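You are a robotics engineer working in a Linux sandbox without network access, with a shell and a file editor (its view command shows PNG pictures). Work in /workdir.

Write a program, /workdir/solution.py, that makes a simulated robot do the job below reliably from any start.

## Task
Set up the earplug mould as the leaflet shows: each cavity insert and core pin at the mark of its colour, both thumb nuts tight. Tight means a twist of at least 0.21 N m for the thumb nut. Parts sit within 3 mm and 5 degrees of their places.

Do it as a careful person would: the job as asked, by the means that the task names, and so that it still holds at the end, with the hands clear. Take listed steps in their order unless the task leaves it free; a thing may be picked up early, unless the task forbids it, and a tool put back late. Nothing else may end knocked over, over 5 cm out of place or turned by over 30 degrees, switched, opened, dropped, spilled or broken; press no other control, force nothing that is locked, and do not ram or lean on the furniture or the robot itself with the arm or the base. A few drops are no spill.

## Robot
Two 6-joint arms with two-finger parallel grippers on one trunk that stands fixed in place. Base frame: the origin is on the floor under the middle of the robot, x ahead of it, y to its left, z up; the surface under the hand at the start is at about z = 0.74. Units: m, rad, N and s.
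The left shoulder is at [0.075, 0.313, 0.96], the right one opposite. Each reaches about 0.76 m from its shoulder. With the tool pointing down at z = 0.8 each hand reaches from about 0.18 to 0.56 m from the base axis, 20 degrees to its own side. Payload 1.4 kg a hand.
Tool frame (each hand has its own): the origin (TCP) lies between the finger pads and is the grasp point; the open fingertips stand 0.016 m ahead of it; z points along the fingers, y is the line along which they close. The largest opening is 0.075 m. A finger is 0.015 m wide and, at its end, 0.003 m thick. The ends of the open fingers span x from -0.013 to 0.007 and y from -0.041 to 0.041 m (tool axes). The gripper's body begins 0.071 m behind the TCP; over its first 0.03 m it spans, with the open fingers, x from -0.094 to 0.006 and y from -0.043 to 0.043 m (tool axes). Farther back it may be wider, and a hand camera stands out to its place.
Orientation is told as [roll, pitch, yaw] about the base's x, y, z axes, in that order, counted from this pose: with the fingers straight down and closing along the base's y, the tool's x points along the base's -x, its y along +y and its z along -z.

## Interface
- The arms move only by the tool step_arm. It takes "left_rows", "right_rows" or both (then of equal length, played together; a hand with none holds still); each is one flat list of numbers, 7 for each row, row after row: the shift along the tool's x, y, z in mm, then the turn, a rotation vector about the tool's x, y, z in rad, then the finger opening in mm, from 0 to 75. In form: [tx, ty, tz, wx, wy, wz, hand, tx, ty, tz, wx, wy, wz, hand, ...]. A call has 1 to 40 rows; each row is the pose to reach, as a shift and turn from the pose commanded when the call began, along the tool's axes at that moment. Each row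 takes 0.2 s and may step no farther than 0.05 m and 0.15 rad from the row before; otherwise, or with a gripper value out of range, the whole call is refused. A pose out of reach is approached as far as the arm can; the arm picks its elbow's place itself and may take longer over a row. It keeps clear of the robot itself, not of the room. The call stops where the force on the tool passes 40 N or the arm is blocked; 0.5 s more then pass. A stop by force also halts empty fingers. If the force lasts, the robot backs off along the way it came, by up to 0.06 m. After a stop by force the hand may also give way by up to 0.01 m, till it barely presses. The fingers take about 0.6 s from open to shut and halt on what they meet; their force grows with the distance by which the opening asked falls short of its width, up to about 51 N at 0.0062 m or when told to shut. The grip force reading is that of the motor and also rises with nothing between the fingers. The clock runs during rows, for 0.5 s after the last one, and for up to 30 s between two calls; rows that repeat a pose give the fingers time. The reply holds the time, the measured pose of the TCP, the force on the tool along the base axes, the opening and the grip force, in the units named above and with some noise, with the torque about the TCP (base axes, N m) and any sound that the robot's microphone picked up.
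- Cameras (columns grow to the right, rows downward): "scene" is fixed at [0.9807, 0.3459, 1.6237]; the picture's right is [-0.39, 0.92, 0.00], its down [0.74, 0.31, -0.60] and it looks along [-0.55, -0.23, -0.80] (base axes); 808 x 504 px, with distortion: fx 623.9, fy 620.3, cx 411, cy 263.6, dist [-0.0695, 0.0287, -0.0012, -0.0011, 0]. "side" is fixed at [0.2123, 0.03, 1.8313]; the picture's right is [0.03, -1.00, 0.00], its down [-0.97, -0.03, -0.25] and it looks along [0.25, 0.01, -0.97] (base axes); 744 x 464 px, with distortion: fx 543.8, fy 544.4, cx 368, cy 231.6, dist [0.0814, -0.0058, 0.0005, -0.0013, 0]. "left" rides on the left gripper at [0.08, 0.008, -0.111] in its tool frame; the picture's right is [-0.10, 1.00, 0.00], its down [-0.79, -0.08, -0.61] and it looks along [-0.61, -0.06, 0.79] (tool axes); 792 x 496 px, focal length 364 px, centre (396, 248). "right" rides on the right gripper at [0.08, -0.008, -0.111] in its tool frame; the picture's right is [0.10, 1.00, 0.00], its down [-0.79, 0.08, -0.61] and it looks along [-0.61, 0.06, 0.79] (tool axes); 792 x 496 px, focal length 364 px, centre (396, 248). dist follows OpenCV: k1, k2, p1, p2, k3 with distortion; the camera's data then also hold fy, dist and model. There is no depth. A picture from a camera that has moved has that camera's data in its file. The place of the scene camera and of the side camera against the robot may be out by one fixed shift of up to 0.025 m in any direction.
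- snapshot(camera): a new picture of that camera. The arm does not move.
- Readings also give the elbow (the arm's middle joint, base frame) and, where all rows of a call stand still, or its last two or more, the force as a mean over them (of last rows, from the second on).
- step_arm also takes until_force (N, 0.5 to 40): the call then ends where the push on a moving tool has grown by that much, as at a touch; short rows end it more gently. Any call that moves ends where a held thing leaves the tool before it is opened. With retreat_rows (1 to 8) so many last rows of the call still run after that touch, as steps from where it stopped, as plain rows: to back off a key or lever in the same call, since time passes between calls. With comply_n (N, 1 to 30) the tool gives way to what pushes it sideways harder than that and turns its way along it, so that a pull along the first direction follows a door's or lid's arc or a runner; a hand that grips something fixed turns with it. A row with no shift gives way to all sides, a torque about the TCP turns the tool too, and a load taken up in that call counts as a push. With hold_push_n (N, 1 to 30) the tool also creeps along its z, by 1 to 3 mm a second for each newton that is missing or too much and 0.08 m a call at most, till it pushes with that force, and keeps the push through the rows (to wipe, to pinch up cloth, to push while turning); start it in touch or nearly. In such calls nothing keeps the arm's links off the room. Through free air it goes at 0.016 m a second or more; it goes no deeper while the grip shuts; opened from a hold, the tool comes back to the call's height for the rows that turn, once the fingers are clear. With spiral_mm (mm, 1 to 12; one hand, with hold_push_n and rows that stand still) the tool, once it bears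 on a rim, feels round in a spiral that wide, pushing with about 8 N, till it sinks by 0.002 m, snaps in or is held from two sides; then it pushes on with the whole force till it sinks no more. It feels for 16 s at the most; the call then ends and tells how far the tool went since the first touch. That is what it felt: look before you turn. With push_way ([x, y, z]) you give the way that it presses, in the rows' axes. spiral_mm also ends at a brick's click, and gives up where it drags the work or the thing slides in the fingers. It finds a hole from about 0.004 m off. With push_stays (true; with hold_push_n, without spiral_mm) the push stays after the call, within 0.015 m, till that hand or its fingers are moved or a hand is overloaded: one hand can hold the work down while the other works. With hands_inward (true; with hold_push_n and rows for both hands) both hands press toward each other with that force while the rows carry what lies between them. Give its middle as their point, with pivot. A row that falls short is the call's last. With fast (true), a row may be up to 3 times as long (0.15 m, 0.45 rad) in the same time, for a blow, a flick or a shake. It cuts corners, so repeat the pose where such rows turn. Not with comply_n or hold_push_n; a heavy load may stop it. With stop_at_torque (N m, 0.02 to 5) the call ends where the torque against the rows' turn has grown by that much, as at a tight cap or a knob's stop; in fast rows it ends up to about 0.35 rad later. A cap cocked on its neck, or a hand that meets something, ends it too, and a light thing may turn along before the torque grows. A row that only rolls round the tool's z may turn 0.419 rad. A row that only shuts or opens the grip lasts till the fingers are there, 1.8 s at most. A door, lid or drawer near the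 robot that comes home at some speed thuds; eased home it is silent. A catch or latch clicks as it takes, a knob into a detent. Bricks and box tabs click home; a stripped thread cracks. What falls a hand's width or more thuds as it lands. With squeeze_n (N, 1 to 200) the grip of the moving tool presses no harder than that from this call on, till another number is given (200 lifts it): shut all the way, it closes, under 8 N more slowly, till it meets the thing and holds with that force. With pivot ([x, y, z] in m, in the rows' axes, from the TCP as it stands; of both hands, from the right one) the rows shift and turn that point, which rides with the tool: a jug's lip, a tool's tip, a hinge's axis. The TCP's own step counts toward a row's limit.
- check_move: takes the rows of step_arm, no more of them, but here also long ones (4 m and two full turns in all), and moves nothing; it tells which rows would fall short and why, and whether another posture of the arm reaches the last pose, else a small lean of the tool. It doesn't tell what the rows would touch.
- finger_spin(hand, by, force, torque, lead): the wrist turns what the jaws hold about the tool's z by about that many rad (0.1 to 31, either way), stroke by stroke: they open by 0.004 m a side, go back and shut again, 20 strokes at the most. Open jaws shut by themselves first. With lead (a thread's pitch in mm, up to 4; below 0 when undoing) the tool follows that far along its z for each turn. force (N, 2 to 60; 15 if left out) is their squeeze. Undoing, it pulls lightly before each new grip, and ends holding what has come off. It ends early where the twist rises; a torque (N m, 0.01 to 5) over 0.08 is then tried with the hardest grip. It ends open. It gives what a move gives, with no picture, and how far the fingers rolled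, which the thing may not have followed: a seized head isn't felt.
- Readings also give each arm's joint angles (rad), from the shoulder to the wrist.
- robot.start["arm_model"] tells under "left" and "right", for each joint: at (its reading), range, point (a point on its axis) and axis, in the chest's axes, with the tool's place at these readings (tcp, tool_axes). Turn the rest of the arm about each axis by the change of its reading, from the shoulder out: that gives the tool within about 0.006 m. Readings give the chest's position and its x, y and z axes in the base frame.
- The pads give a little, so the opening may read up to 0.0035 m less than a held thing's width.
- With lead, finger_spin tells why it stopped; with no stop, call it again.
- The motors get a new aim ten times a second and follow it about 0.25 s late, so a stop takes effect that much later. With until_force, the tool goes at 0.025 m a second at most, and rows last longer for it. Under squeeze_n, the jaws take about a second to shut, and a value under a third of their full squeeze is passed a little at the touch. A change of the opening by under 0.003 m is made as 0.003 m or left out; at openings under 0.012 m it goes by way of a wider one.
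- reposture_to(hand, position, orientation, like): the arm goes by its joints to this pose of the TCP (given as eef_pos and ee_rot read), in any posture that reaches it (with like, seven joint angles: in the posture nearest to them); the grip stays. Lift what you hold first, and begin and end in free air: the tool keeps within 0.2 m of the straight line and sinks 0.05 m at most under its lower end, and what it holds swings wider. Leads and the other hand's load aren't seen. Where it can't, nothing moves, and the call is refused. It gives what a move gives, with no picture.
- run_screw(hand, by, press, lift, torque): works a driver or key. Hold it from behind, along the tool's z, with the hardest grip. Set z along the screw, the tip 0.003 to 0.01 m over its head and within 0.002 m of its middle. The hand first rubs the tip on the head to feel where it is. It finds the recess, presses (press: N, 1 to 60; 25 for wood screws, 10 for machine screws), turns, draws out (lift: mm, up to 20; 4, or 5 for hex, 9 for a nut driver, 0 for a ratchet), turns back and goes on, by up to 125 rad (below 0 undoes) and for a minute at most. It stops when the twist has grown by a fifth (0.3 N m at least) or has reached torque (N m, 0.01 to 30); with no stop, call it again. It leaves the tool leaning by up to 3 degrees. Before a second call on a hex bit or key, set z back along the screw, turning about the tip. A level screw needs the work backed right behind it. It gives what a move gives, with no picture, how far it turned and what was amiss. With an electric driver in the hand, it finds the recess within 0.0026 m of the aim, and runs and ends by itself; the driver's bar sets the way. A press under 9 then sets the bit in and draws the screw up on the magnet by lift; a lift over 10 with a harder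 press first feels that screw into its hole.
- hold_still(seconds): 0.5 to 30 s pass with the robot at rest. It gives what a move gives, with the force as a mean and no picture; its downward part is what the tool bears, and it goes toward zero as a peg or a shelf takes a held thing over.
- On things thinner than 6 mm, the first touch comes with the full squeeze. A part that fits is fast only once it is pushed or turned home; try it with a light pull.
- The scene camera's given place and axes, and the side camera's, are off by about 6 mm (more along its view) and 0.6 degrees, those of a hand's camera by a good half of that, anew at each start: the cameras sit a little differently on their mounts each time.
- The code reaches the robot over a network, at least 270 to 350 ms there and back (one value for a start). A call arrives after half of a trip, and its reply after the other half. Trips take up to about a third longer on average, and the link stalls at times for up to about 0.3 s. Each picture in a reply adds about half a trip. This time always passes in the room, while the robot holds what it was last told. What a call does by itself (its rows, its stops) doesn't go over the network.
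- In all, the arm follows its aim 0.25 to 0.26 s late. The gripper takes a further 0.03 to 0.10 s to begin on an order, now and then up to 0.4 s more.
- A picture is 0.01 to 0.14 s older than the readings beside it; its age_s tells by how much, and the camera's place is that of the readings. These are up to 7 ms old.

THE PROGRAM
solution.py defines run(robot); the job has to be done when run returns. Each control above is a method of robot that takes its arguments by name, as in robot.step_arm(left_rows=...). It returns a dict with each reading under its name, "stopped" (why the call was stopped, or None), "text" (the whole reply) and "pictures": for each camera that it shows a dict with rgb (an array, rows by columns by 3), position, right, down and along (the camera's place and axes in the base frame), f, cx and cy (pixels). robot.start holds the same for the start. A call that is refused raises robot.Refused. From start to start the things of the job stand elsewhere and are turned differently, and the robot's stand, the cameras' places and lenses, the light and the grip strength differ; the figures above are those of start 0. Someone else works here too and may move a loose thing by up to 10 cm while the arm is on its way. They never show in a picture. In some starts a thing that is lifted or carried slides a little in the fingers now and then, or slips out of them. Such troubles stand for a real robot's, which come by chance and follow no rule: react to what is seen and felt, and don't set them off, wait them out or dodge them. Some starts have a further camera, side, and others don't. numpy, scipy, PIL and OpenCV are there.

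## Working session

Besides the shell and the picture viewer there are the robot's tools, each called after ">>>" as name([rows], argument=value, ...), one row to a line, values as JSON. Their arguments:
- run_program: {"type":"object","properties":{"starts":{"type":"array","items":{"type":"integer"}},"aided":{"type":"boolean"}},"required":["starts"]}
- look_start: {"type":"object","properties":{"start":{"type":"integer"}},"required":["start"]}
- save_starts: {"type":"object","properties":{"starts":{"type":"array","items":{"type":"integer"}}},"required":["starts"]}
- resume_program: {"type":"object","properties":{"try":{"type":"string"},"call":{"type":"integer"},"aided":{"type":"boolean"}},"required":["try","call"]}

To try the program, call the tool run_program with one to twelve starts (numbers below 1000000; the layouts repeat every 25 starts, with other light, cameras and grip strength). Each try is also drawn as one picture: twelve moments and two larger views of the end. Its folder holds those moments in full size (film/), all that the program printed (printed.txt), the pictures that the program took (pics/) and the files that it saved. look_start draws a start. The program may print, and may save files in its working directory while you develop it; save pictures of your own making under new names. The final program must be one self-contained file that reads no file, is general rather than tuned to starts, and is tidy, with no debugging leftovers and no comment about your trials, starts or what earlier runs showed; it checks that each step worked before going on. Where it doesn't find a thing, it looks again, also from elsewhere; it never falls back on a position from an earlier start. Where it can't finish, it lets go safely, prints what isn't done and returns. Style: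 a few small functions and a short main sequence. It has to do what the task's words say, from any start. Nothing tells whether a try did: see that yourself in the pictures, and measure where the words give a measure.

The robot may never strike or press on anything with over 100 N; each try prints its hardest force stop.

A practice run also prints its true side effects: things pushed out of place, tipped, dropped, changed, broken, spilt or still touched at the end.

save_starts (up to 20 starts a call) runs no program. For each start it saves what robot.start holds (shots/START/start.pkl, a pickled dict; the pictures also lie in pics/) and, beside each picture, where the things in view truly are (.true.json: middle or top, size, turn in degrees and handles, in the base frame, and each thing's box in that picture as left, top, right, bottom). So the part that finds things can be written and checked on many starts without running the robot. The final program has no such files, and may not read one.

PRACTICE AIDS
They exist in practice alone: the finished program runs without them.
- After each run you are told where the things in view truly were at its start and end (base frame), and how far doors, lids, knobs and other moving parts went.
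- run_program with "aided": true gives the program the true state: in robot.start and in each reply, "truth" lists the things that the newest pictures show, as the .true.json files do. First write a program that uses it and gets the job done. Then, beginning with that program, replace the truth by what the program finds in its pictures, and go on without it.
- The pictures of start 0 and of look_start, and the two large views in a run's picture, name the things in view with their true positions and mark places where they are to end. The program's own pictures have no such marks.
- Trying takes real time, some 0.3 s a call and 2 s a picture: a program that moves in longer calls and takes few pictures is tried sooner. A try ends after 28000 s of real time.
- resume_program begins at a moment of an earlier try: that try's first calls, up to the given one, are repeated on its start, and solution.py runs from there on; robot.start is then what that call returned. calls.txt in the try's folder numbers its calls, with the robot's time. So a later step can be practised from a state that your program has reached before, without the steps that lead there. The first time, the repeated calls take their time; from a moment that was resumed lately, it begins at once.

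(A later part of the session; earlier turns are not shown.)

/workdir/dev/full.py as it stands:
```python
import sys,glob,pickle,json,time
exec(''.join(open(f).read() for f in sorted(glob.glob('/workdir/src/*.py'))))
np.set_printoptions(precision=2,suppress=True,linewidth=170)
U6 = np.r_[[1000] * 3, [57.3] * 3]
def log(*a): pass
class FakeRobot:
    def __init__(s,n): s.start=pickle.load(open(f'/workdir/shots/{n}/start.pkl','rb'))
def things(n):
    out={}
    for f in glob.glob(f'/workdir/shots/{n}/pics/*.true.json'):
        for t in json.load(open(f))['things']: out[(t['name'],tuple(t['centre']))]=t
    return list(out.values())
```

```bash
cd /workdir && cat src/f_*.py src/g_*.py
```

```text
# ---------------------------------------------------------------- drawing the bolster within reach

FRONT = 0.3
TRAIL = 0.123
COLLAR = 0.005


def stretch(arms, T):
    """How far the arms must stretch to a bolster at T, as a share of what they can do with upright tools."""
    def farthest(arm, points):
        return norm((apply(T, points) - arm.points[0])[:, :2], axis=1).max()

    return max(farthest(arms[0], [X * x for x in ROW.values()]) / 0.54, farthest(arms[1], STUDS) / 0.462)


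def trail(T, stud, goal):
    """The poses that the bolster passes as one stud is pulled straight to a goal."""
    start = apply(T, stud)
    pivot, poses = start - np.sign(stud[0]) * T[:3, 0] * TRAIL, []
    for place in np.linspace(start, [*goal, start[2]], int(norm(goal - start[:2]) / 0.008) + 2):
        pivot = place + unit(pivot - place) * TRAIL
        R = rot(heading((place - pivot) * stud[0]) * Z)
        poses.append(pose(R, place - R @ stud))
    return poses


def next_tow(arms, T):
    """The stud to pull and its goal: first out from between the trays, then along the front."""
    stud = min(STUDS, key=lambda stud: apply(T, stud)[0])
    if apply(T, stud)[0] > FRONT + 0.04:
        return stud, np.array([FRONT, T[1, 3]])
    goals = [np.array([FRONT - 0.01, y]) for y in np.arange(-0.17, 0.08, 0.01)]
    goals.sort(key=lambda goal: abs(goal[1] - apply(T, stud)[1]))
    return stud, min(goals, key=lambda goal: max(stretch(arms, trail(T, stud, goal)[-1]), 0.955))


def on_collar(T, stud, turn, lean):
    """The tool pose that holds a stud's collar, turned against the bolster by turn."""
    R = facing(heading(T[:3, 0]) + turn, lean * DEG)
    return pose(R, apply(T, stud) + Z * COLLAR - R[:, 2] * TIP)


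def plan_tow(arms, poses, stud):
    start = apply(poses[0], stud)
    arms = sorted(arms, key=lambda arm: norm(start - arm.points[0]))
    for lean, arm, aside in itertools.product(range(5, 45, 5), arms, (0, 25, -25, 50, -50, 75, -75)):
        outward = unit((start - arm.points[0]) * [1, 1, 0])
        turn = heading(outward) + aside * DEG - heading(poses[0][:3, 0])
        tools = [on_collar(T, stud, turn, lean) for T in [poses[-1], *poses[::4]]]
        if all(arm.reaches(shifted(T, 0.02 * outward), 0.06) and arm.reaches(T) for T in tools):
            return arm, turn, lean
    raise Mishap("the bolster is out of reach")


def pull(arm, tools):
    """Draw a load through these tool poses, with as much force as it turns out to need."""
    force = 7 * unit((tools[-1] - tools[0])[:3, 3])
    stages = [tools[first:first + 4] for first in range(1, len(tools), 4)]
    for index, stage in enumerate(stages + [tools[-1:]] * 6):
        arm.follow([arm.solve(T, arm.q, loose=True) for T in stage], force, free=False, rest=1)
        behind = (stage[-1] - arm.T)[:3, 3] * [1, 1, 0]
        force = force + 130 * behind
        log("  tow", force, behind * 1000)
        if norm(behind) > 0.06 or norm(force) > 28 or (index >= len(stages) - 1 and behind @ unit(force) < 0.012):
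            break
    arm.relax()


def tow(arms, mould):
    """Pull the bolster over the bench by the collar of one stud."""
    stud, goal = next_tow(arms, mould.T)
    arm, turn, lean = plan_tow(arms, trail(mould.T, stud, goal), stud)
    if arm is not arms[1]:
        make_way(arms, arm)
        mould.overview(arm)
    planned = mould.T
    arm.gap = 0.042
    arm.travel(shifted(on_collar(mould.T, stud, turn, lean), Z * 0.055))
    if mould.track(arm.look()) and norm(offset(mould.T, planned)[:3]) < 0.01:
        tools = [on_collar(T, stud, turn, lean) for T in trail(mould.T, stud, goal)]
        arm.settle(tools[0], 1.5 * MM)
        arm.grip(0)
        log('collar', arm.opening)
        if abs(arm.opening - 0.02) < 0.004:
            grasp = inv(arm.T) @ mould.T
            for watcher in arms:
                watcher.watched = None
            pull(arm, tools)
            mould.T = arm.T @ grasp
        arm.grip(0.042)
        arm.move(shifted(arm.T, Z * 0.05))


def bring_near(arms, mould):
    for _ in range(6):
        make_way(arms, arms[1])
        mould.overview(arms[1])
        if stretch(arms, mould.T) < 1:
            return
        tow(arms, mould)
    raise Mishap("the bolster could not be drawn within reach")


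# ---------------------------------------------------------------- taking up the round parts

TURNS = np.array([0, 25, -25, 50, -50, 70, -70, 90, -90]) * DEG
FINGER_SKIN = np.array([(x, y, z) for z, back, front, thick in ((16, -5, 5, 3.6), (6, -13, 6, 4.5), (-4, -22, 7, 5.5),
                                                                (-14, -30, 8, 7), (-30, -40, 10, 16))
                        for x in np.linspace(back, front, 6) for y in (0, thick)]) * MM


def clearance(T, gap, posts):
    """How near the fingers come to upright cylinders (x, y, top, radius)."""
    points = np.vstack([apply(T, (FINGER_SKIN + Y * gap / 2) * [1, side, 1]) for side in (-1, 1)])
    return min([np.maximum(norm(points[:, :2] - post[:2], axis=1) - post[3], points[:, 2] - post[2]).min()
                for post in posts], default=1.0)


def roomiest(arm, tools, gap, posts, rise):
    """The first of these tool poses that is in reach and has room for the fingers, or else the one with most room."""
    for T in sorted(tools, key=lambda T: -min(clearance(T, gap, posts), 5 * MM)):
        if arm.reaches(shifted(T, 0.012 * level(heading(T[:3, 3] - arm.points[0]))), rise) and arm.reaches(T):
            return T
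    raise Mishap("a place is out of reach")


def neighbours(picture, mould, point):
    """Upright cylinders that cover the mould and the coloured things round a point."""
    spots = [picture.on_level(blob.mean(axis=0), TABLE + 0.026) for c in HUES for blob in picture.blobs(c, 40)]
    own = picture.on_level(picture.project(point), TABLE + 0.026)
    return [np.r_[spot[:2], TABLE + 0.042, 0.012] for spot in spots if 0.014 < norm(spot - own) < 0.1] + mould.posts()


def locate(arms, mould, part):
    """Search the bench for a loose part; gives the arm that sees it, the part's pose and its neighbours."""
    for arm in arms:
        make_way(arms, arm)
        for picture in views(arm):
            picture.hide([mould.bulk(15)])
            fits = find_rounds(picture, part.sunk(part.sleeve), [np.eye(3)], [part.rest])
            if fits:
                T = min((fit.T for fit in fits), key=lambda T: T[0, 3])
                return arm, upright(T), neighbours(picture, mould, apply(T, part.middle))
    raise Mishap(f"the {part.name} is not to be seen")


def upright(T):
    return pose(p=T[:3, 3]) if T[2, 2] > np.cos(9 * DEG) else T


def by_sight(picture, T, depth, turn):
    """The trust in a pose that is known along the line of sight to within depth, and less well across it."""
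    return trusted([3 * MM, 3 * MM, depth], turn, swing(Z, unit(T[:3, 3] - picture.camera[:3, 3])))


def triangulate(arm, part, T):
    """A part's pose from two pictures between which only the last joint turns."""
    first, part = arm.look(), part.sunk(part.sleeve)
    fits = [fit.T for fit in find_rounds(first, part, [T[:3, :3]], [part.rest])]
    fits = [seen for seen in fits if norm(seen[:3, 3] - T[:3, 3]) < 0.025]
    if not fits:
        raise Mishap(f"the {part.name} is no longer where it was")
    arm.follow(list(np.linspace(arm.q, arm.q - np.copysign(0.6, arm.q[5]) * np.eye(6)[5], 6)), free=False)
    second, seen = arm.look(), fits[0]
    for reaches in (16, 8, 5, 3), (5, 3):
        trust = by_sight(second, seen, 2 * MM, 0.5 * DEG)
        fit = fit_edges(second, part, seen, trust, (3, 2, 2), fit_patch(second, part, seen, trust, reaches).T)
        seen = fit.T
    eyes = [picture.camera[:3, 3] for picture in (first, second)]
    rays = [unit(apply(T, part.middle) - eye) for T, eye in zip((fits[0], seen), eyes)]
    across = [np.eye(3) - np.outer(ray, ray) for ray in rays]
    middle = np.linalg.solve(sum(across), sum(A @ eye for A, eye in zip(across, eyes)))
    log("  stereo", (middle - apply(fits[0], part.middle)) @ rays[0] * 1000, 'miss', norm(across[0] @ (middle - eyes[0])) * 2000, 'z', (middle[2] - part.middle[2] - part.rest) * 1000, fit.share())
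    if fit.share() < 0.5 or norm(across[0] @ (middle - eyes[0])) > 2 * MM or norm(middle - apply(T, part.middle)) > 0.03:
        raise Mishap(f"the {part.name} has moved")
    R = upright(fits[0])[:3, :3]
    return pose(R, middle - R @ part.middle)


def take_up(arm, part, T, posts, least_lean):
    """Close in on a part, looking on the way, and lift it."""
    def over(R, height=0.0):
        return pose(R, apply(T, Z * part.grip) + Z * height - R[:, 2] * TIP)

    gap, outward = part.width + 0.014, heading(T[:3, 3] - arm.points[0])
    leans = range(max(least_lean, 25 * (T[0, 3] > 0.52)), 45, 5)
    tools = [over(swing(Z, T[:3, 2]) @ facing(outward + turn, lean * DEG)) for turn in TURNS for lean in leans]
    R = roomiest(arm, tools, gap, posts, 0.055)[:3, :3]
    log("  take", part.name, T[:3, 3] * 1000, 'clear', clearance(over(R), gap, posts), 'turn', wrap(heading(-R[:, 0]) - outward) / DEG, R[:, 2])
    arm.gap = gap
    arm.travel(shifted(over(R, 0.045), -0.008 * R[:, 0]))
    T = triangulate(arm, part, T)
    arm.move(over(R, 0.035), 0.02)
    for height in (0.016, 0):
        arm.move(over(R, height), 0.005)
        picture = arm.look()
        fit = fit_round(picture, part.sunk(part.sleeve), T, by_sight(picture, T, 0.2 * MM, 0.5 * DEG))
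        log("  near", part.name, fit.T[:3, 3] * 1000, fit.T[:3, 2], round(fit.share(), 2))
        if fit.share() < 0.45:
            raise Mishap(f"the {part.name} is not between the fingers")
        T = fit.T
    if norm(arm.T[:3, 3] - over(R)[:3, 3]) > 1.5 * MM:
        arm.settle(over(R), 1.2 * MM)
    arm.grip(0)
    log("  gripped", arm.opening)
    if abs(arm.opening + 1.5 * MM - part.width) > 2.5 * MM:
        arm.grip(gap)
        raise Mishap(f"the fingers missed the {part.name}")
    grasp = inv(arm.T) @ T
    arm.held, arm.grasp = part, pose(swing(Z, unit(grasp[:3, 2] * [1, 0, 1])), grasp[:3, 3] * [1, 0, 1])
    arm.move(shifted(arm.T, Z * 0.04), 0.004)
    look_holding(arm)


# ---------------------------------------------------------------- setting them in

def look_holding(arm, depth=-1.0):
    """A picture, from which the held part's place between the fingers is renewed."""
    picture, expected, part = arm.look(), arm.T @ arm.grasp, arm.held.sunk(depth)
    pinch = trusted(np.array([9, 0.5, 9]) * MM, np.array([0.5, 12, 0.5]) * DEG, arm.T[:3, :3])
    fit = fit_edges(picture, part, expected, pinch + by_sight(picture, expected, 0.4 * MM, 0.5 * DEG), (3, 2, 2))
    for turn in (0.5 * DEG, 12 * DEG):
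        if fit.share() < 0.65:
            trust = pinch + by_sight(picture, expected, 4 * MM, turn)
            start = None if part is LID else fit_patch(picture, part, expected, trust, (16, 8, 5, 3)).T
            slid = fit_edges(picture, part, expected, trust, (12, 8, 5, 3, 2) if part is LID else (3, 2, 2), start)
            log("   loose", round(fit.share(), 2), round(slid.share(), 2))
            fit = slid if slid.share() > fit.share() + 0.2 else fit
    log("   held", offset(inv(arm.T) @ fit.T, arm.grasp) * U6, round(fit.share(), 2))
    picture.hide([apply(fit.T, arm.held.body)])
    arm.grasp = inv(arm.T) @ fit.T
    return picture


def over_seat(arm, mould, place, R=None):
    """The tool pose, nearly turned by R, that stands the held part at a place of the mould."""
    R = mould.T[:3, :3] @ arm.grasp[:3, :3].T if R is None else swing(R @ arm.grasp[:3, 2], mould.T[:3, 2]) @ R
    return pose(R, apply(mould.T, place) - R @ arm.grasp[:3, 3])


def standing(arm, mould, place):
    """Where the held part's foot is, counted from a place of the mould."""
    return mould.T[:3, :3].T @ (apply(arm.T, arm.grasp[:3, 3]) - apply(mould.T, place))


def watch(arm, mould, place):
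    """Look at the held part and the mould; gives where the part stands against its place."""
    if not mould.track(look_holding(arm, -standing(arm, mould, np.zeros(3))[2])):
        log("lost track")
    at = standing(arm, mould, place)
    log("  at", at * 1000)
    return at


def in_view(arm, mould, T):
    """How many of the mould's edge points the camera would see past the fingers at T."""
    eye = T @ arm.mount
    points = apply(inv(T) @ mould.T, mould.plate.edges(apply(inv(mould.T), eye[:3, 3]))[0][:, :3])
    rays = apply(inv(arm.mount), points)
    x, y = rays[:, 0] / rays[:, 2], rays[:, 1] / rays[:, 2]
    return np.sum((y > -0.65) & (y < np.abs(x) - 0.2))


def approach(arm, mould, place, height):
    """Bring the held part to a height over its place; gives the tool's axes for that."""
    outward = heading(apply(mould.T, place) - arm.points[0])
    lean = angle_between(-arm.grasp[:3, 2], Z)
    tools = [over_seat(arm, mould, place, facing(outward + turn, lean)) for turn in np.arange(-100, 101, 10) * DEG]
    tools.sort(key=lambda T: abs(wrap(heading(-T[:3, 0]) - outward)) * 20 - min(in_view(arm, mould, T), 130))
    T = roomiest(arm, tools, arm.held.width + 0.007, mould.posts(), height + 0.03)
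    R = T[:3, :3]
    log("  place", 'clear', clearance(T, arm.held.width + 0.007, mould.posts()), 'turn', wrap(heading(-R[:, 0]) - outward) / DEG, 'view', in_view(arm, mould, T))
    arm.travel(shifted(over_seat(arm, mould, place / 2 + Z * (place[2] / 2 + height + 0.045), R), 0.025 * level(heading(-R[:, 0]))))
    if not mould.see(arm, look_holding(arm)):
        mould.overview(arm)
    arm.travel(over_seat(arm, mould, place + Z * height, R), 0.85)
    return R


def is_seated(picture, mould, part, place):
    seat = mould.T @ pose(p=place)
    fit = fit_edges(picture, part.sunk(-place[2]), seat, trusted(np.array([0.3, 0.3, 4]) * MM, 1 * DEG), (5, 3, 2, 2))
    log(" seated", offset(fit.T, seat) * U6, round(fit.share(), 2))
    return fit.share() > 0.5 and norm(offset(fit.T, seat)[:3]) < 2 * MM


def check_seated(arm, mould, part, place):
    picture = arm.look()
    mould.track(picture.without([apply(mould.T, part.body + place)]))
    if not is_seated(picture, mould, part, place):
        raise Mishap(f"the {part.name} is not down in its place")


def seek(arm, mould, mouth, spread):
    """Slide the held part about on the rim of its hole; True once it has dropped in."""
    effort = 1.5
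    for count in range(10):
        at = standing(arm, mould, mouth)
        log("   seek", at * 1000, round(effort, 1))
        if at[2] < -4 * MM or norm(at[:2]) > 3.5 * MM:
            break
        goal = level(2.4 * count) * spread * count ** 0.5
        way = unit((goal - at) * [1, 1, 0])
        shove = mould.T[:3, :3] @ way * effort
        arm.bear(shifted(arm.T, -Z * 2 * MM), [shove * share - Z * 2.5 for share in (0.4, 0.7, 0.85, 1, 1)])
        short = (goal - standing(arm, mould, mouth)) @ way + 0.5 * MM
        effort = np.clip(effort + 300 * np.clip(short, -2 * MM, 2 * MM), 0.5, 4)
    return standing(arm, mould, mouth)[2] < -4 * MM


def work_down(arm, mould, place, R):
    """Press the held part down its close fit, swaying it so that it does not bind; True once it is home."""
    home = over_seat(arm, mould, place - Z * 2 * MM, R)
    arm.follow(arm.path(home, 0.002) or [arm.q], free=False)
    for count in range(10):
        before = standing(arm, mould, place)[2]
        sway = level(1.1 * count) * min(3 + count, 6)
        arm.bear(home, [sway * np.sin(turn * np.pi / 4) - Z * min(2 + count, 7) for turn in range(1, 9)])
        height = standing(arm, mould, place)[2]
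        log("   down", before * 1000, height * 1000)
        if height < 3.5 * MM and before - height < 0.4 * MM:
            return True
    return False


def touch_down(arm, mould, mouth, R):
    """Stand the held part on the mouth of its hole."""
    for height in (7 * MM, 3 * MM):
        arm.move(over_seat(arm, mould, mouth + Z * height, R), 0.003)
        watch(arm, mould, mouth)
    arm.trim(over_seat(arm, mould, mouth, R), arm.grasp[:3, 3])
    arm.dip(max(standing(arm, mould, mouth)[2], 0) + 6 * MM)
    height = watch(arm, mould, mouth)[2]
    log("  touch", height * 1000)


def is_home(arm, mould, place):
    """Whether the held part is seen to stand upright at its place."""
    at = watch(arm, mould, place)
    return norm(at[:2]) < 4 * MM and at[2] < 4 * MM and angle_between((arm.T @ arm.grasp)[:3, 2], Z) < 9 * DEG


def set_in(arm, mould, place, entry):
    """Lower the held part to its place; it is a close fit from the height entry over that."""
    mouth = place + Z * entry
    R = approach(arm, mould, place, entry + 0.02)
    for attempt in range(5):
        watch(arm, mould, place)
        touch_down(arm, mould, mouth, R)
        if (seek(arm, mould, mouth, (0.4 + 0.15 * attempt) * MM) and work_down(arm, mould, place, R)
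                and is_home(arm, mould, place)):
            return
        arm.move(shifted(arm.T, Z * (0.015 - standing(arm, mould, mouth)[2])), 0.003)
    raise Mishap(f"the {arm.held.name} does not go in")


def fetch(arms, mould, part, place, least_lean):
    """The arm that holds a part, after taking it up if need be."""
    for arm in arms:
        if arm.held is part:
            return arm
    arm, T, posts = locate(arms, mould, part)
    tip = apply(mould.T, place + Z * part.grip)
    outward = heading(tip - arm.points[0])
    there = first_pose(arm, tip + 0.015 * level(outward), [outward], range(least_lean, 45, 5), 0.07)
    take_up(arm, part, T, posts, round(angle_between(there[:3, 2], -Z) / DEG))
    return arm


def fit_part(arms, mould, part, place, entry, lean):
    arm = fetch(arms, mould, part, place, lean)
    set_in(arm, mould, place, entry)
    arm.let_go(part.width + 0.007, 0.04)
    check_seated(arm, mould, part, place)
    mould.add(part, place)
```

```bash
cd /workdir && cat src/h_*.py src/i_*.py src/z_*.py; cat dev/devtools.py exp/full.py exp/e14.py dev/build.sh dev/sm.py
```

```text
# ---------------------------------------------------------------- the lid

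LID_REST = TABLE + 0.026
STUD_TOP = 0.024  # how high the lid is over its seat when it meets the studs


def lid_grip(arm, mould, lid):
    """The tool pose across the lid's middle from which the arm can also lay it on the mould."""
    outward = level(heading(lid[:3, 3] - arm.points[0]))
    for roll, lean, turn in itertools.product(range(0, 24, 3), (0, 10, -10, 20), (0, np.pi)):
        yaw = heading(lid[:3, 0]) + turn
        R = facing(yaw, lean * DEG, np.sign(level(yaw + np.pi / 2) @ outward) * roll * DEG)
        T = pose(R, lid[:3, 3] - Z * (0.015 - 0.0003 * roll) - R[:, 2] * TIP)
        laid = mould.T @ pose(p=LID_SEAT) @ inv(lid) @ T
        if arm.reaches(shifted(T, 0.008 * outward), 0.04) and arm.reaches(T) and arm.reaches(laid, 0.06):
            return T
    raise Mishap("the lid is out of reach")


def take_lid(arm, mould):
    for picture in views(arm):
        fit = watch_plate(arm, picture, LID, LID_REST)
        if fit:
            break
    else:
        raise Mishap("the lid is not to be seen")
    lid, arm.gap = fit.T, OPEN
    grasp = inv(lid_grip(arm, mould, lid)) @ lid
    log("lid", lid[:3, 3] * 1000, heading(lid[:3, 0]) / DEG, rotvec(grasp[:3, :3] @ DOWN) / DEG)
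    arm.travel(shifted(lid @ inv(grasp), Z * 0.04))
    fit = watch_plate(arm, arm.look(), LID, LID_REST, lid)
    if fit is None or norm(offset(fit.T, lid)[:3]) > 0.02:
        raise Mishap("the lid is no longer where it was")
    arm.move(shifted(fit.T @ inv(grasp), Z * 0.017), 0.005)
    fit = fit_edges(arm.look(), LID, fit.T, fit.trust, (5, 3, 2, 2))
    arm.settle(fit.T @ inv(grasp), 1.5 * MM)
    arm.grip(0)
    log("  gripped", arm.opening)
    if abs(arm.opening - 0.055) > 3.5 * MM:
        arm.grip(OPEN)
        raise Mishap("the fingers missed the lid")
    arm.held, arm.grasp, arm.load = LID, inv(arm.T) @ fit.T, 2.9
    look_holding(arm)
    arm.move(shifted(arm.T, Z * 0.035), 0.004)
    look_holding(arm)


def lay_lid(arm, mould):
    arm.travel(over_seat(arm, mould, LID_SEAT + [0, 0.07, 0.06]))
    if not mould.see(arm, look_holding(arm)):
        raise Mishap("the mould is no longer where it was")
    mouth = LID_SEAT + Z * STUD_TOP
    for _ in range(4):
        arm.move(over_seat(arm, mould, mouth + [0, 0.045, 0.012]), 0.005)
        watch(arm, mould, LID_SEAT)
        arm.move(over_seat(arm, mould, mouth + Z * 0.005), 0.003)
        arm.trim(over_seat(arm, mould, mouth), arm.grasp[:3, 3], 0.088)
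        arm.dip(max(standing(arm, mould, mouth)[2], 0) + 8 * MM)
        if seek(arm, mould, mouth, 0.5 * MM) and work_down(arm, mould, LID_SEAT, None):
            break
        arm.move(shifted(arm.T, Z * (0.012 - standing(arm, mould, mouth)[2])), 0.003)
    else:
        raise Mishap("the lid does not go down over the studs")
    arm.let_go(OPEN, 0.05)
    check_seated(arm, mould, LID, LID_SEAT)
    mould.T, mould.plate, mould.z = mould.T @ pose(p=LID_SEAT), SEATED_LID, BOLSTER_TOP + LID_SEAT[2]


def fit_lid(arms, mould):
    arm = arms[0]
    if arm.held is not LID:
        make_way(arms, arm)
        mould.overview(arm)
        take_lid(arm, mould)
    lay_lid(arm, mould)


# ---------------------------------------------------------------- the thumb nuts

THREAD = 0.007  # how high a nut is over the lid when its thread takes
STROKE = 1.6
TWIST = 0.42
WIND_UP = 0.085


def turning(arm, nut, yaw, pace=0.13):
    """Joint angles that turn the upright tool about a nut, at its grip, to a yaw."""
    outward = heading(nut[:3, 3] - arm.points[0])
    start = wrap(heading(-arm.T[:3, 0]) - outward)
    path = [arm.q]
    for turn in np.linspace(start, yaw, int(abs(yaw - start) / pace) + 2)[1:]:
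        path.append(arm.solve(pose(facing(outward + turn), apply(nut, Z * (NUT.grip + TIP))), path[-1], loose=True))
    return path[1:]


def twist_felt(arm, aim):
    """The twist that the last joint passes on, beyond its friction."""
    return (aim[5] - arm.q[5] - arm.lag[1, 5]) * STIFFNESS[5]


def stroke(arm, nut, pieces):
    """Turn a nut on by half a turn with a light grip; False if it resists on the way."""
    arm.grip(0, 13)
    if abs(arm.opening + MM - NUT.width) > 2.5 * MM:
        raise Mishap("the fingers missed the thumb nut")
    for yaw in np.linspace(STROKE, -STROKE, pieces + 1)[1:]:
        aims = arm.aims(turning(arm, nut, yaw))[0]
        arm.send(aims + aims[-1:])
        log("   twist", round(twist_felt(arm, aims[-1]), 2))
        if twist_felt(arm, aims[-1]) > 0.2:
            return False
    return True


def tighten(arm):
    """Lean on the nut with the hardest grip; True once it has borne the twist, False if it runs on."""
    arm.relax()
    arm.grip(0)
    borne = []
    for _ in range(10):
        before = arm.q[5]
        aim = arm.resting() + WIND_UP * np.eye(6)[5]
        arm.send([aim] * 3)
        twist = arm.reply[arm.side + "_wrist_torque"][2]
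        log("   tighten", round((arm.q[5] - before) * 1000, 1), twist)
        borne = borne + [twist] if twist > TWIST and arm.q[5] - before < WIND_UP / 4 else []
        if len(borne) == 3:
            print(f"thumb nut tight: the wrist reads {np.mean(borne):.2f} N m")
            return True
        if twist < 0.15:
            break
    return False


def see_nut(arm, mould, stud, height):
    """The pose of the nut on a stud, which should be about so high over the lid."""
    picture = arm.look()
    mould.track(picture.without([apply(mould.T, NUT.body + stud + Z * height)]))
    fit = fit_round(picture, NUT, mould.T @ pose(p=stud + Z * height), trusted(np.array([0.4, 0.4, 2]) * MM, 0.5 * DEG))
    log("  nut", (apply(inv(mould.T), fit.T[:3, 3]) - stud) * 1000, round(fit.share(), 2), (arm.T[:3, 3] - apply(fit.T, Z * (NUT.grip + TIP))) * 1000)
    if fit.share() < 0.45:
        raise Mishap("the thumb nut is not on its stud")
    return pose(p=fit.T[:3, 3])


def screw_down(arm, mould, stud):
    """Run a nut that stands on its stud down to the lid, and tighten it."""
    height = THREAD
    for _ in range(24):
        arm.grip(0.044)
        arm.follow(turning(arm, mould.T @ pose(p=stud + Z * height), STROKE), free=False, rest=2)
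        nut = see_nut(arm, mould, stud, height)
        height, over = nut[2, 3] - mould.T[2, 3], pose(arm.T[:3, :3], apply(nut, Z * (NUT.grip + TIP)))
        if norm(offset(over, arm.T)) > 1.5 * MM:
            arm.settle(over, MM, 2)
        near = height < 2 * MM
        if (not stroke(arm, nut, 6 if near else 1) or near) and tighten(arm):
            arm.let_go(0.044, 0.04)
            return
        arm.relax()
    raise Mishap("the thumb nut does not come tight")


def fit_nut(arms, mould, stud):
    arm = fetch(arms, mould, NUT, stud, 0)
    set_in(arm, mould, stud + Z * THREAD, 0.014 - THREAD)
    arm.relax()
    arm.held = None
    screw_down(arm, mould, stud)
    mould.add(NUT, stud)


# ---------------------------------------------------------------- the job

def steps(arms, mould):
    """The steps of the leaflet, in its order."""
    yield "finding the bolster with the right hand", partial(calibrate, arms[::-1], mould)
    yield "finding the bolster with the left hand", partial(calibrate, arms, mould)
    yield "bolster", partial(bring_near, arms, mould)
    for c, part in INSERTS.items():
        yield part.name, partial(fit_part, arms, mould, part, np.array([ROW[c], -0.002, -0.012]), 0.012, 10)
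    yield "lid", partial(fit_lid, arms[::-1], mould)
    for number, stud in zip(("first", "second"), STUDS):
        yield number + " thumb nut", partial(fit_nut, arms[::-1], mould, stud * X)
    for c, part in PINS.items():
        yield part.name, partial(fit_part, arms, mould, part, np.array([ROW[c], -0.006, -0.022]), 0.021, 25)
    yield "nozzle", partial(fit_part, arms[::-1], mould, NOZZLE, np.array([0, 0.017, -0.0088]), 0.0088, 25)


def persist(step, arms):
    """Do a step, and after a mishap try it again."""
    for _ in range(5):
        try:
            step()
            return True
        except Mishap as mishap:
            print("trouble:", mishap)
            log("TROUBLE", mishap)
            for arm in arms:
                arm.recover()
    return False


def run(robot):
    arms, mould = [Arm(robot, side) for side in ("left", "right")], Mould()
    work = list(steps(arms, mould))
    while work and persist(work[0][1], arms):
        work.pop(0)
    for arm in arms:
        persist(arm.park, arms)
    print("not done: " + ", ".join(name for name, _ in work) if work else "the mould is set up")


# ---- development only
import pickle, time
np.set_printoptions(precision=2, suppress=True, linewidth=170)
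U6 = np.r_[[1000] * 3, [57.3] * 3]
SHOTS, MOVES, LOG = [], [], []
def log(*a):
    LOG.append(f"[{len(SHOTS) - 1}] " + " ".join(str(x) for x in a))
_look = Arm.look
def look_logged(self):
    p = _look(self)
    p.info = dict(side=self.side, T=self.T, camera=p.camera, opening=self.opening, time=self.reply["time"], q=self.q, n=len(SHOTS),
                  call=self.robot._n - 1, grasp=self.grasp, held=getattr(self.held, 'name', None), mould=None if not MOULD else (MOULD[0].T, MOULD[0].plate.__dict__, MOULD[0].trust))
    SHOTS.append(p.info)
    return p
Arm.look = look_logged
MOULD = []
_minit = Mould.__init__
def minit(self):
    _minit(self); MOULD[:] = [self]
Mould.__init__ = minit
_follow = Arm.follow
def follow_logged(self, path, force=(0, 0, 0), free=True, **k):
    before, lag = self.q.copy(), self.lag.copy()
    aims, way = self.aims(path, force)
    _follow(self, path, force, free, **k)
    MOVES.append(dict(side=self.side, before=before, path=np.array(path), aim=aims[-1], way=way, q=self.q.copy(), free=free, force=force, lag=lag,
                      motor=np.array(self.reply[self.side + "_joint angles"])[JOINTS], levers=self.levers(self.q), held=getattr(self.held, 'name', None)))
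Arm.follow = follow_logged
def save():
    pickle.dump(SHOTS, open('shots.pkl', 'wb')); pickle.dump(MOVES, open('moves.pkl', 'wb')); open('log.txt', 'w').write("\n".join(LOG) + "\n")
def checkpoint(robot, name, arms, mould, quiet=False):
    state = dict(arms=[{k: getattr(v, 'name', v) if k in ('held',) else v for k, v in a.__dict__.items() if k not in ('robot', 'watched')} for a in arms],
                 mould={k: v.__dict__ if k == 'plate' else v for k, v in mould.__dict__.items()})
    pickle.dump(state, open(name + '.pkl', 'wb'))
    if not quiet: print('CHECKPOINT', name, 'call', robot._n - 1)
def restore(robot, path):
    st = pickle.load(open(path, 'rb')); named = {p.name: p for p in [*INSERTS.values(), *PINS.values(), NUT, NOZZLE, LID, BOLSTER]}
    arms = []
    for d in st['arms']:
        a = Arm.__new__(Arm); a.__dict__.update(d); a.robot, a.watched, a.held = robot, None, named.get(d['held']); arms.append(a)
    m = Mould(); m.__dict__.update(st['mould']); m.plate = Plate.__new__(Plate); m.plate.__dict__.update(st['mould']['plate'])
    return arms, m
_persist = persist
def persist(step, arms):
    robot = arms[0].robot
    if hasattr(step, 'func'):
        log("STEP", step.func.__name__, getattr(step.args[2], 'name', '') if len(step.args) > 2 else '', 'call', robot._n - 1)
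        checkpoint(robot, 'c%d' % (robot._n - 1), arms, step.args[1], quiet=True)
    return _persist(step, arms)
_run = run
def run(robot):
    try: _run(robot)
    finally: save()
_send = Arm.send
WATCH = []
def send(self, aims):
    _send(self, aims)
    if WATCH:
        t = self.robot.snapshot(camera='scene').get('truth') or []
        t = t.get('things', t) if isinstance(t, dict) else t
        nuts = [(round(x['yaw'], 1), x['centre']) for x in t if x['name'] == 'thumb nut' and x['centre'][0] > 0.4]
        b = [x['yaw'] for x in t if 'lid' in x['name']]
        log('      true', nuts, b, 'yaw %.1f' % (heading(-self.T[:3, 0]) / DEG), 'open %.1f' % (self.opening * 1000), self.T[:3, 3] * 1000, self.reply['right_wrist_torque'], self.reply['right_ft_force'])
Arm.send = send
_tighten = tighten
def tighten(arm):
    WATCH[:] = [1] * bool(arm.T[2, 3] < 0.8155 + 0.1)
    try: return _tighten(arm)
    finally: WATCH[:] = []
def run(robot):
    try:
        arms, mould = restore(robot, '/workdir/runs/039_start30/c405.pkl')
        list(steps(arms, mould))[9][1]()
    finally: save()
#!/bin/bash
# build.sh [experiment.py]
cd /workdir
cat src/*.py > solution.py
if [ -n "$1" ]; then cat dev/devtools.py "$1" >> solution.py; fi
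python3 -c "import ast;ast.parse(open('/workdir/solution.py').read())"
import re,sys,glob
for run in sorted(sum((glob.glob('/workdir/runs/'+a+'*') for a in sys.argv[1:]),[])):
    print(run.split('/')[-1])
    for blk in open(run+'/log.txt').read().split('STEP')[1:]:
        L=blk.split('\n'); g=lambda k:[l.split(k)[1] for l in L if k in l]
        f=lambda s:[float(x) for x in re.findall(r'-?\d+\.?\d*(?:e-?\d+)?',s)]
        if not g('gripped'): 
            if g('TROUBLE'): print('  ',L[0][:22],g('TROUBLE')[0][:70])
            continue
        held=[f(s) for s in g(' held ') if '[' in s]
        print('  %-22s'%L[0].replace('fit_part ','').replace('call ','')[:22],'stereo',[round(f(s)[0],1) for s in g(' stereo ')],'near',[f(s)[-1] for s in g(' near ')][-1:],'open',[round(f(s)[0]*1000,1) for s in g('gripped')],
          'jump %.1f'%max([sum(x*x for x in h[:3])**.5 for h in held]+[0]),'min %.2f'%min([h[-1] for h in held]+[1]),'touch',[round(f(s)[0],1) for s in g(' touch ')],'seek',len(g(' seek ')),'down',len(g(' down ')),[round(f(s)[1],1) for s in g(' down ')][-1:],
          'seated',[(round(f(s)[2],1),f(s)[-1]) for s in g(' seated ')],*(['TR',[t[:50] for t in g('TROUBLE')][:2]] if g('TROUBLE') else []))
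```

View /workdir/start0/pics/000_scene.png

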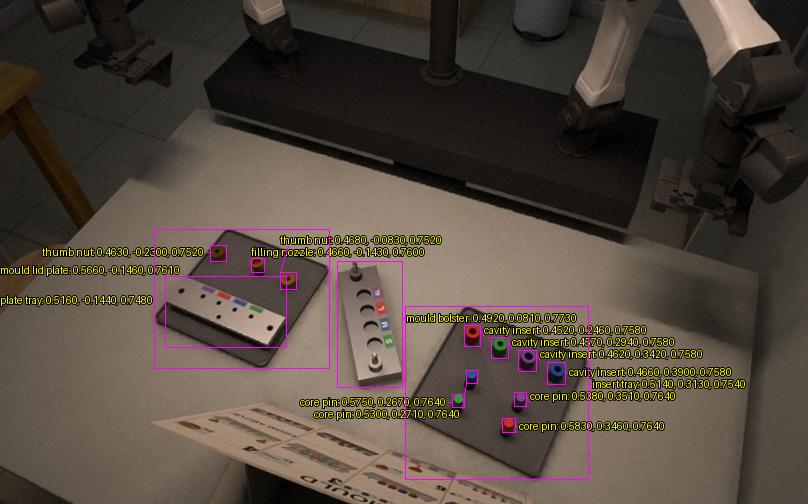

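```bash
cd /workdir && grep -n "Round(" dev/src_042/b_shapes.py; cat dev/ed.py; cat dev/lib.py; ls runs | tail -12; ls runs/042_start33; cat runs/042_start33/printed.txt | tail; ls runs/042_start33/*.txt
```

```text
138:INSERTS = {c: Round(c + " insert", c, [(0, 10), (2, 12), (27.3, 12), (28, 11.45)], bore, rest=4, grip=17)
140:PINS = {c: Round(c + " pin", c, [(0, 1), (2.2, 2.15), (13, 2.15), (13, 3.95), (22, 3.95), (22, 8), (34, 8), (36, 6.8)],
142:NUT = Round("thumb nut", "brass", [(0, 9.45), (5.1, 9.45), (5.1, 13.6), (15.7, 13.25)], bore=4.45, rest=4, grip=6.5)
143:NOZZLE = Round("nozzle", "orange", [(0, 2.85), (1.6, 3.8), (8.8, 3.8), (8.8, 6.8), (16.8, 9.9), (29, 10)],
def sub(f, a, b):
    f='/workdir/src/'+f if '/' not in f else f
    s=open(f).read(); assert s.count(a)==1, (f, s.count(a), a); open(f,'w').write(s.replace(a,b))
def between(f, a, b, new):
    f='/workdir/src/'+f if '/' not in f else f
    s=open(f).read(); i=s.index(a); j=s.index(b,i) if b else len(s); open(f,'w').write(s[:i]+new+s[j:])
import sys,glob,pickle,json,time
exec(''.join(open(f).read() for f in sorted(glob.glob('/workdir/src/*.py'))))
np.set_printoptions(precision=3,suppress=True,linewidth=170)
def campose(pic): return pose(Rotation.from_matrix(np.array([pic['right'],pic['down'],pic['along']]).T).as_matrix(),pic['position'])
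def read_pose(r,side): return pose(Rotation.from_euler('xyz',r[side+'_ee_rot']).as_matrix()@DOWN,r[side+'_eef_pos'])
def render(pic,fits=(),box=None,k=1,pts=()):
    a=(np.clip(pic.rgb*.65,0,1)**.7*255).astype(np.uint8)[...,::-1]
    x0,y0,x1,y1=box or (0,0,792,496)
    a=cv2.resize(a[y0:y1,x0:x1],None,fx=k,fy=k,interpolation=cv2.INTER_CUBIC).copy()
    def dot(u,c): cv2.circle(a,tuple(np.clip(np.round((u-[x0,y0]+.5)*k-.5),-9e3,9e3).astype(int).tolist()),1 if k>1.5 else 0,c,-1)
    for f in fits:
        if f is None: continue
        for u,v,g in zip(f.seen,f.visible,f.agrees):
            if v: dot(u,(0,255,0) if g else (0,0,255))
    for P in pts:
        for u in pic.project(P): dot(u,(0,255,255))
    return a
def tile(ims,cols,out):
    ims=list(ims)
    while len(ims)%cols: ims.append(ims[0]*0)
    cv2.imwrite(out,np.vstack([np.hstack(ims[i:i+cols]) for i in range(0,len(ims),cols)]))
U6 = np.r_[[1000] * 3, [57.3] * 3]
def log(*a): pass
class FakeRobot:
    def __init__(s,n): s.start=pickle.load(open(f'/workdir/shots/{n}/start.pkl','rb'))
def things(n):
    out={}
    for f in glob.glob(f'/workdir/shots/{n}/pics/*.true.json'):
        for t in json.load(open(f))['things']: out[(t['name'],tuple(t['centre']))]=t
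    return list(out.values())
038_start30
038_start31
038_start32
039_start30
040_start30
041_start30
042_start26
042_start27
042_start28
042_start31
042_start32
042_start33
c0.pkl
c12.pkl
c132.pkl
c174.pkl
c212.pkl
c243.pkl
c25.pkl
c59.pkl
c97.pkl
calls.txt
film
film.png
log.txt
moves.pkl
pics
printed.txt
shots.pkl
solution.py
trouble: the right arm stopped in row 6 (right hand): the held thing left the tool; the commanded pose is now the measured one
trouble: the right arm stopped in row 1 (right hand): the held thing left the tool; the commanded pose is now the measured one
trouble: the thumb nut does not go in
trouble: the thumb nut does not go in
trouble: the thumb nut does not go in
not done: first thumb nut, second thumb nut, green pin, blue pin, red pin, purple pin, nozzle
runs/042_start33/calls.txt
runs/042_start33/log.txt
runs/042_start33/printed.txt
```

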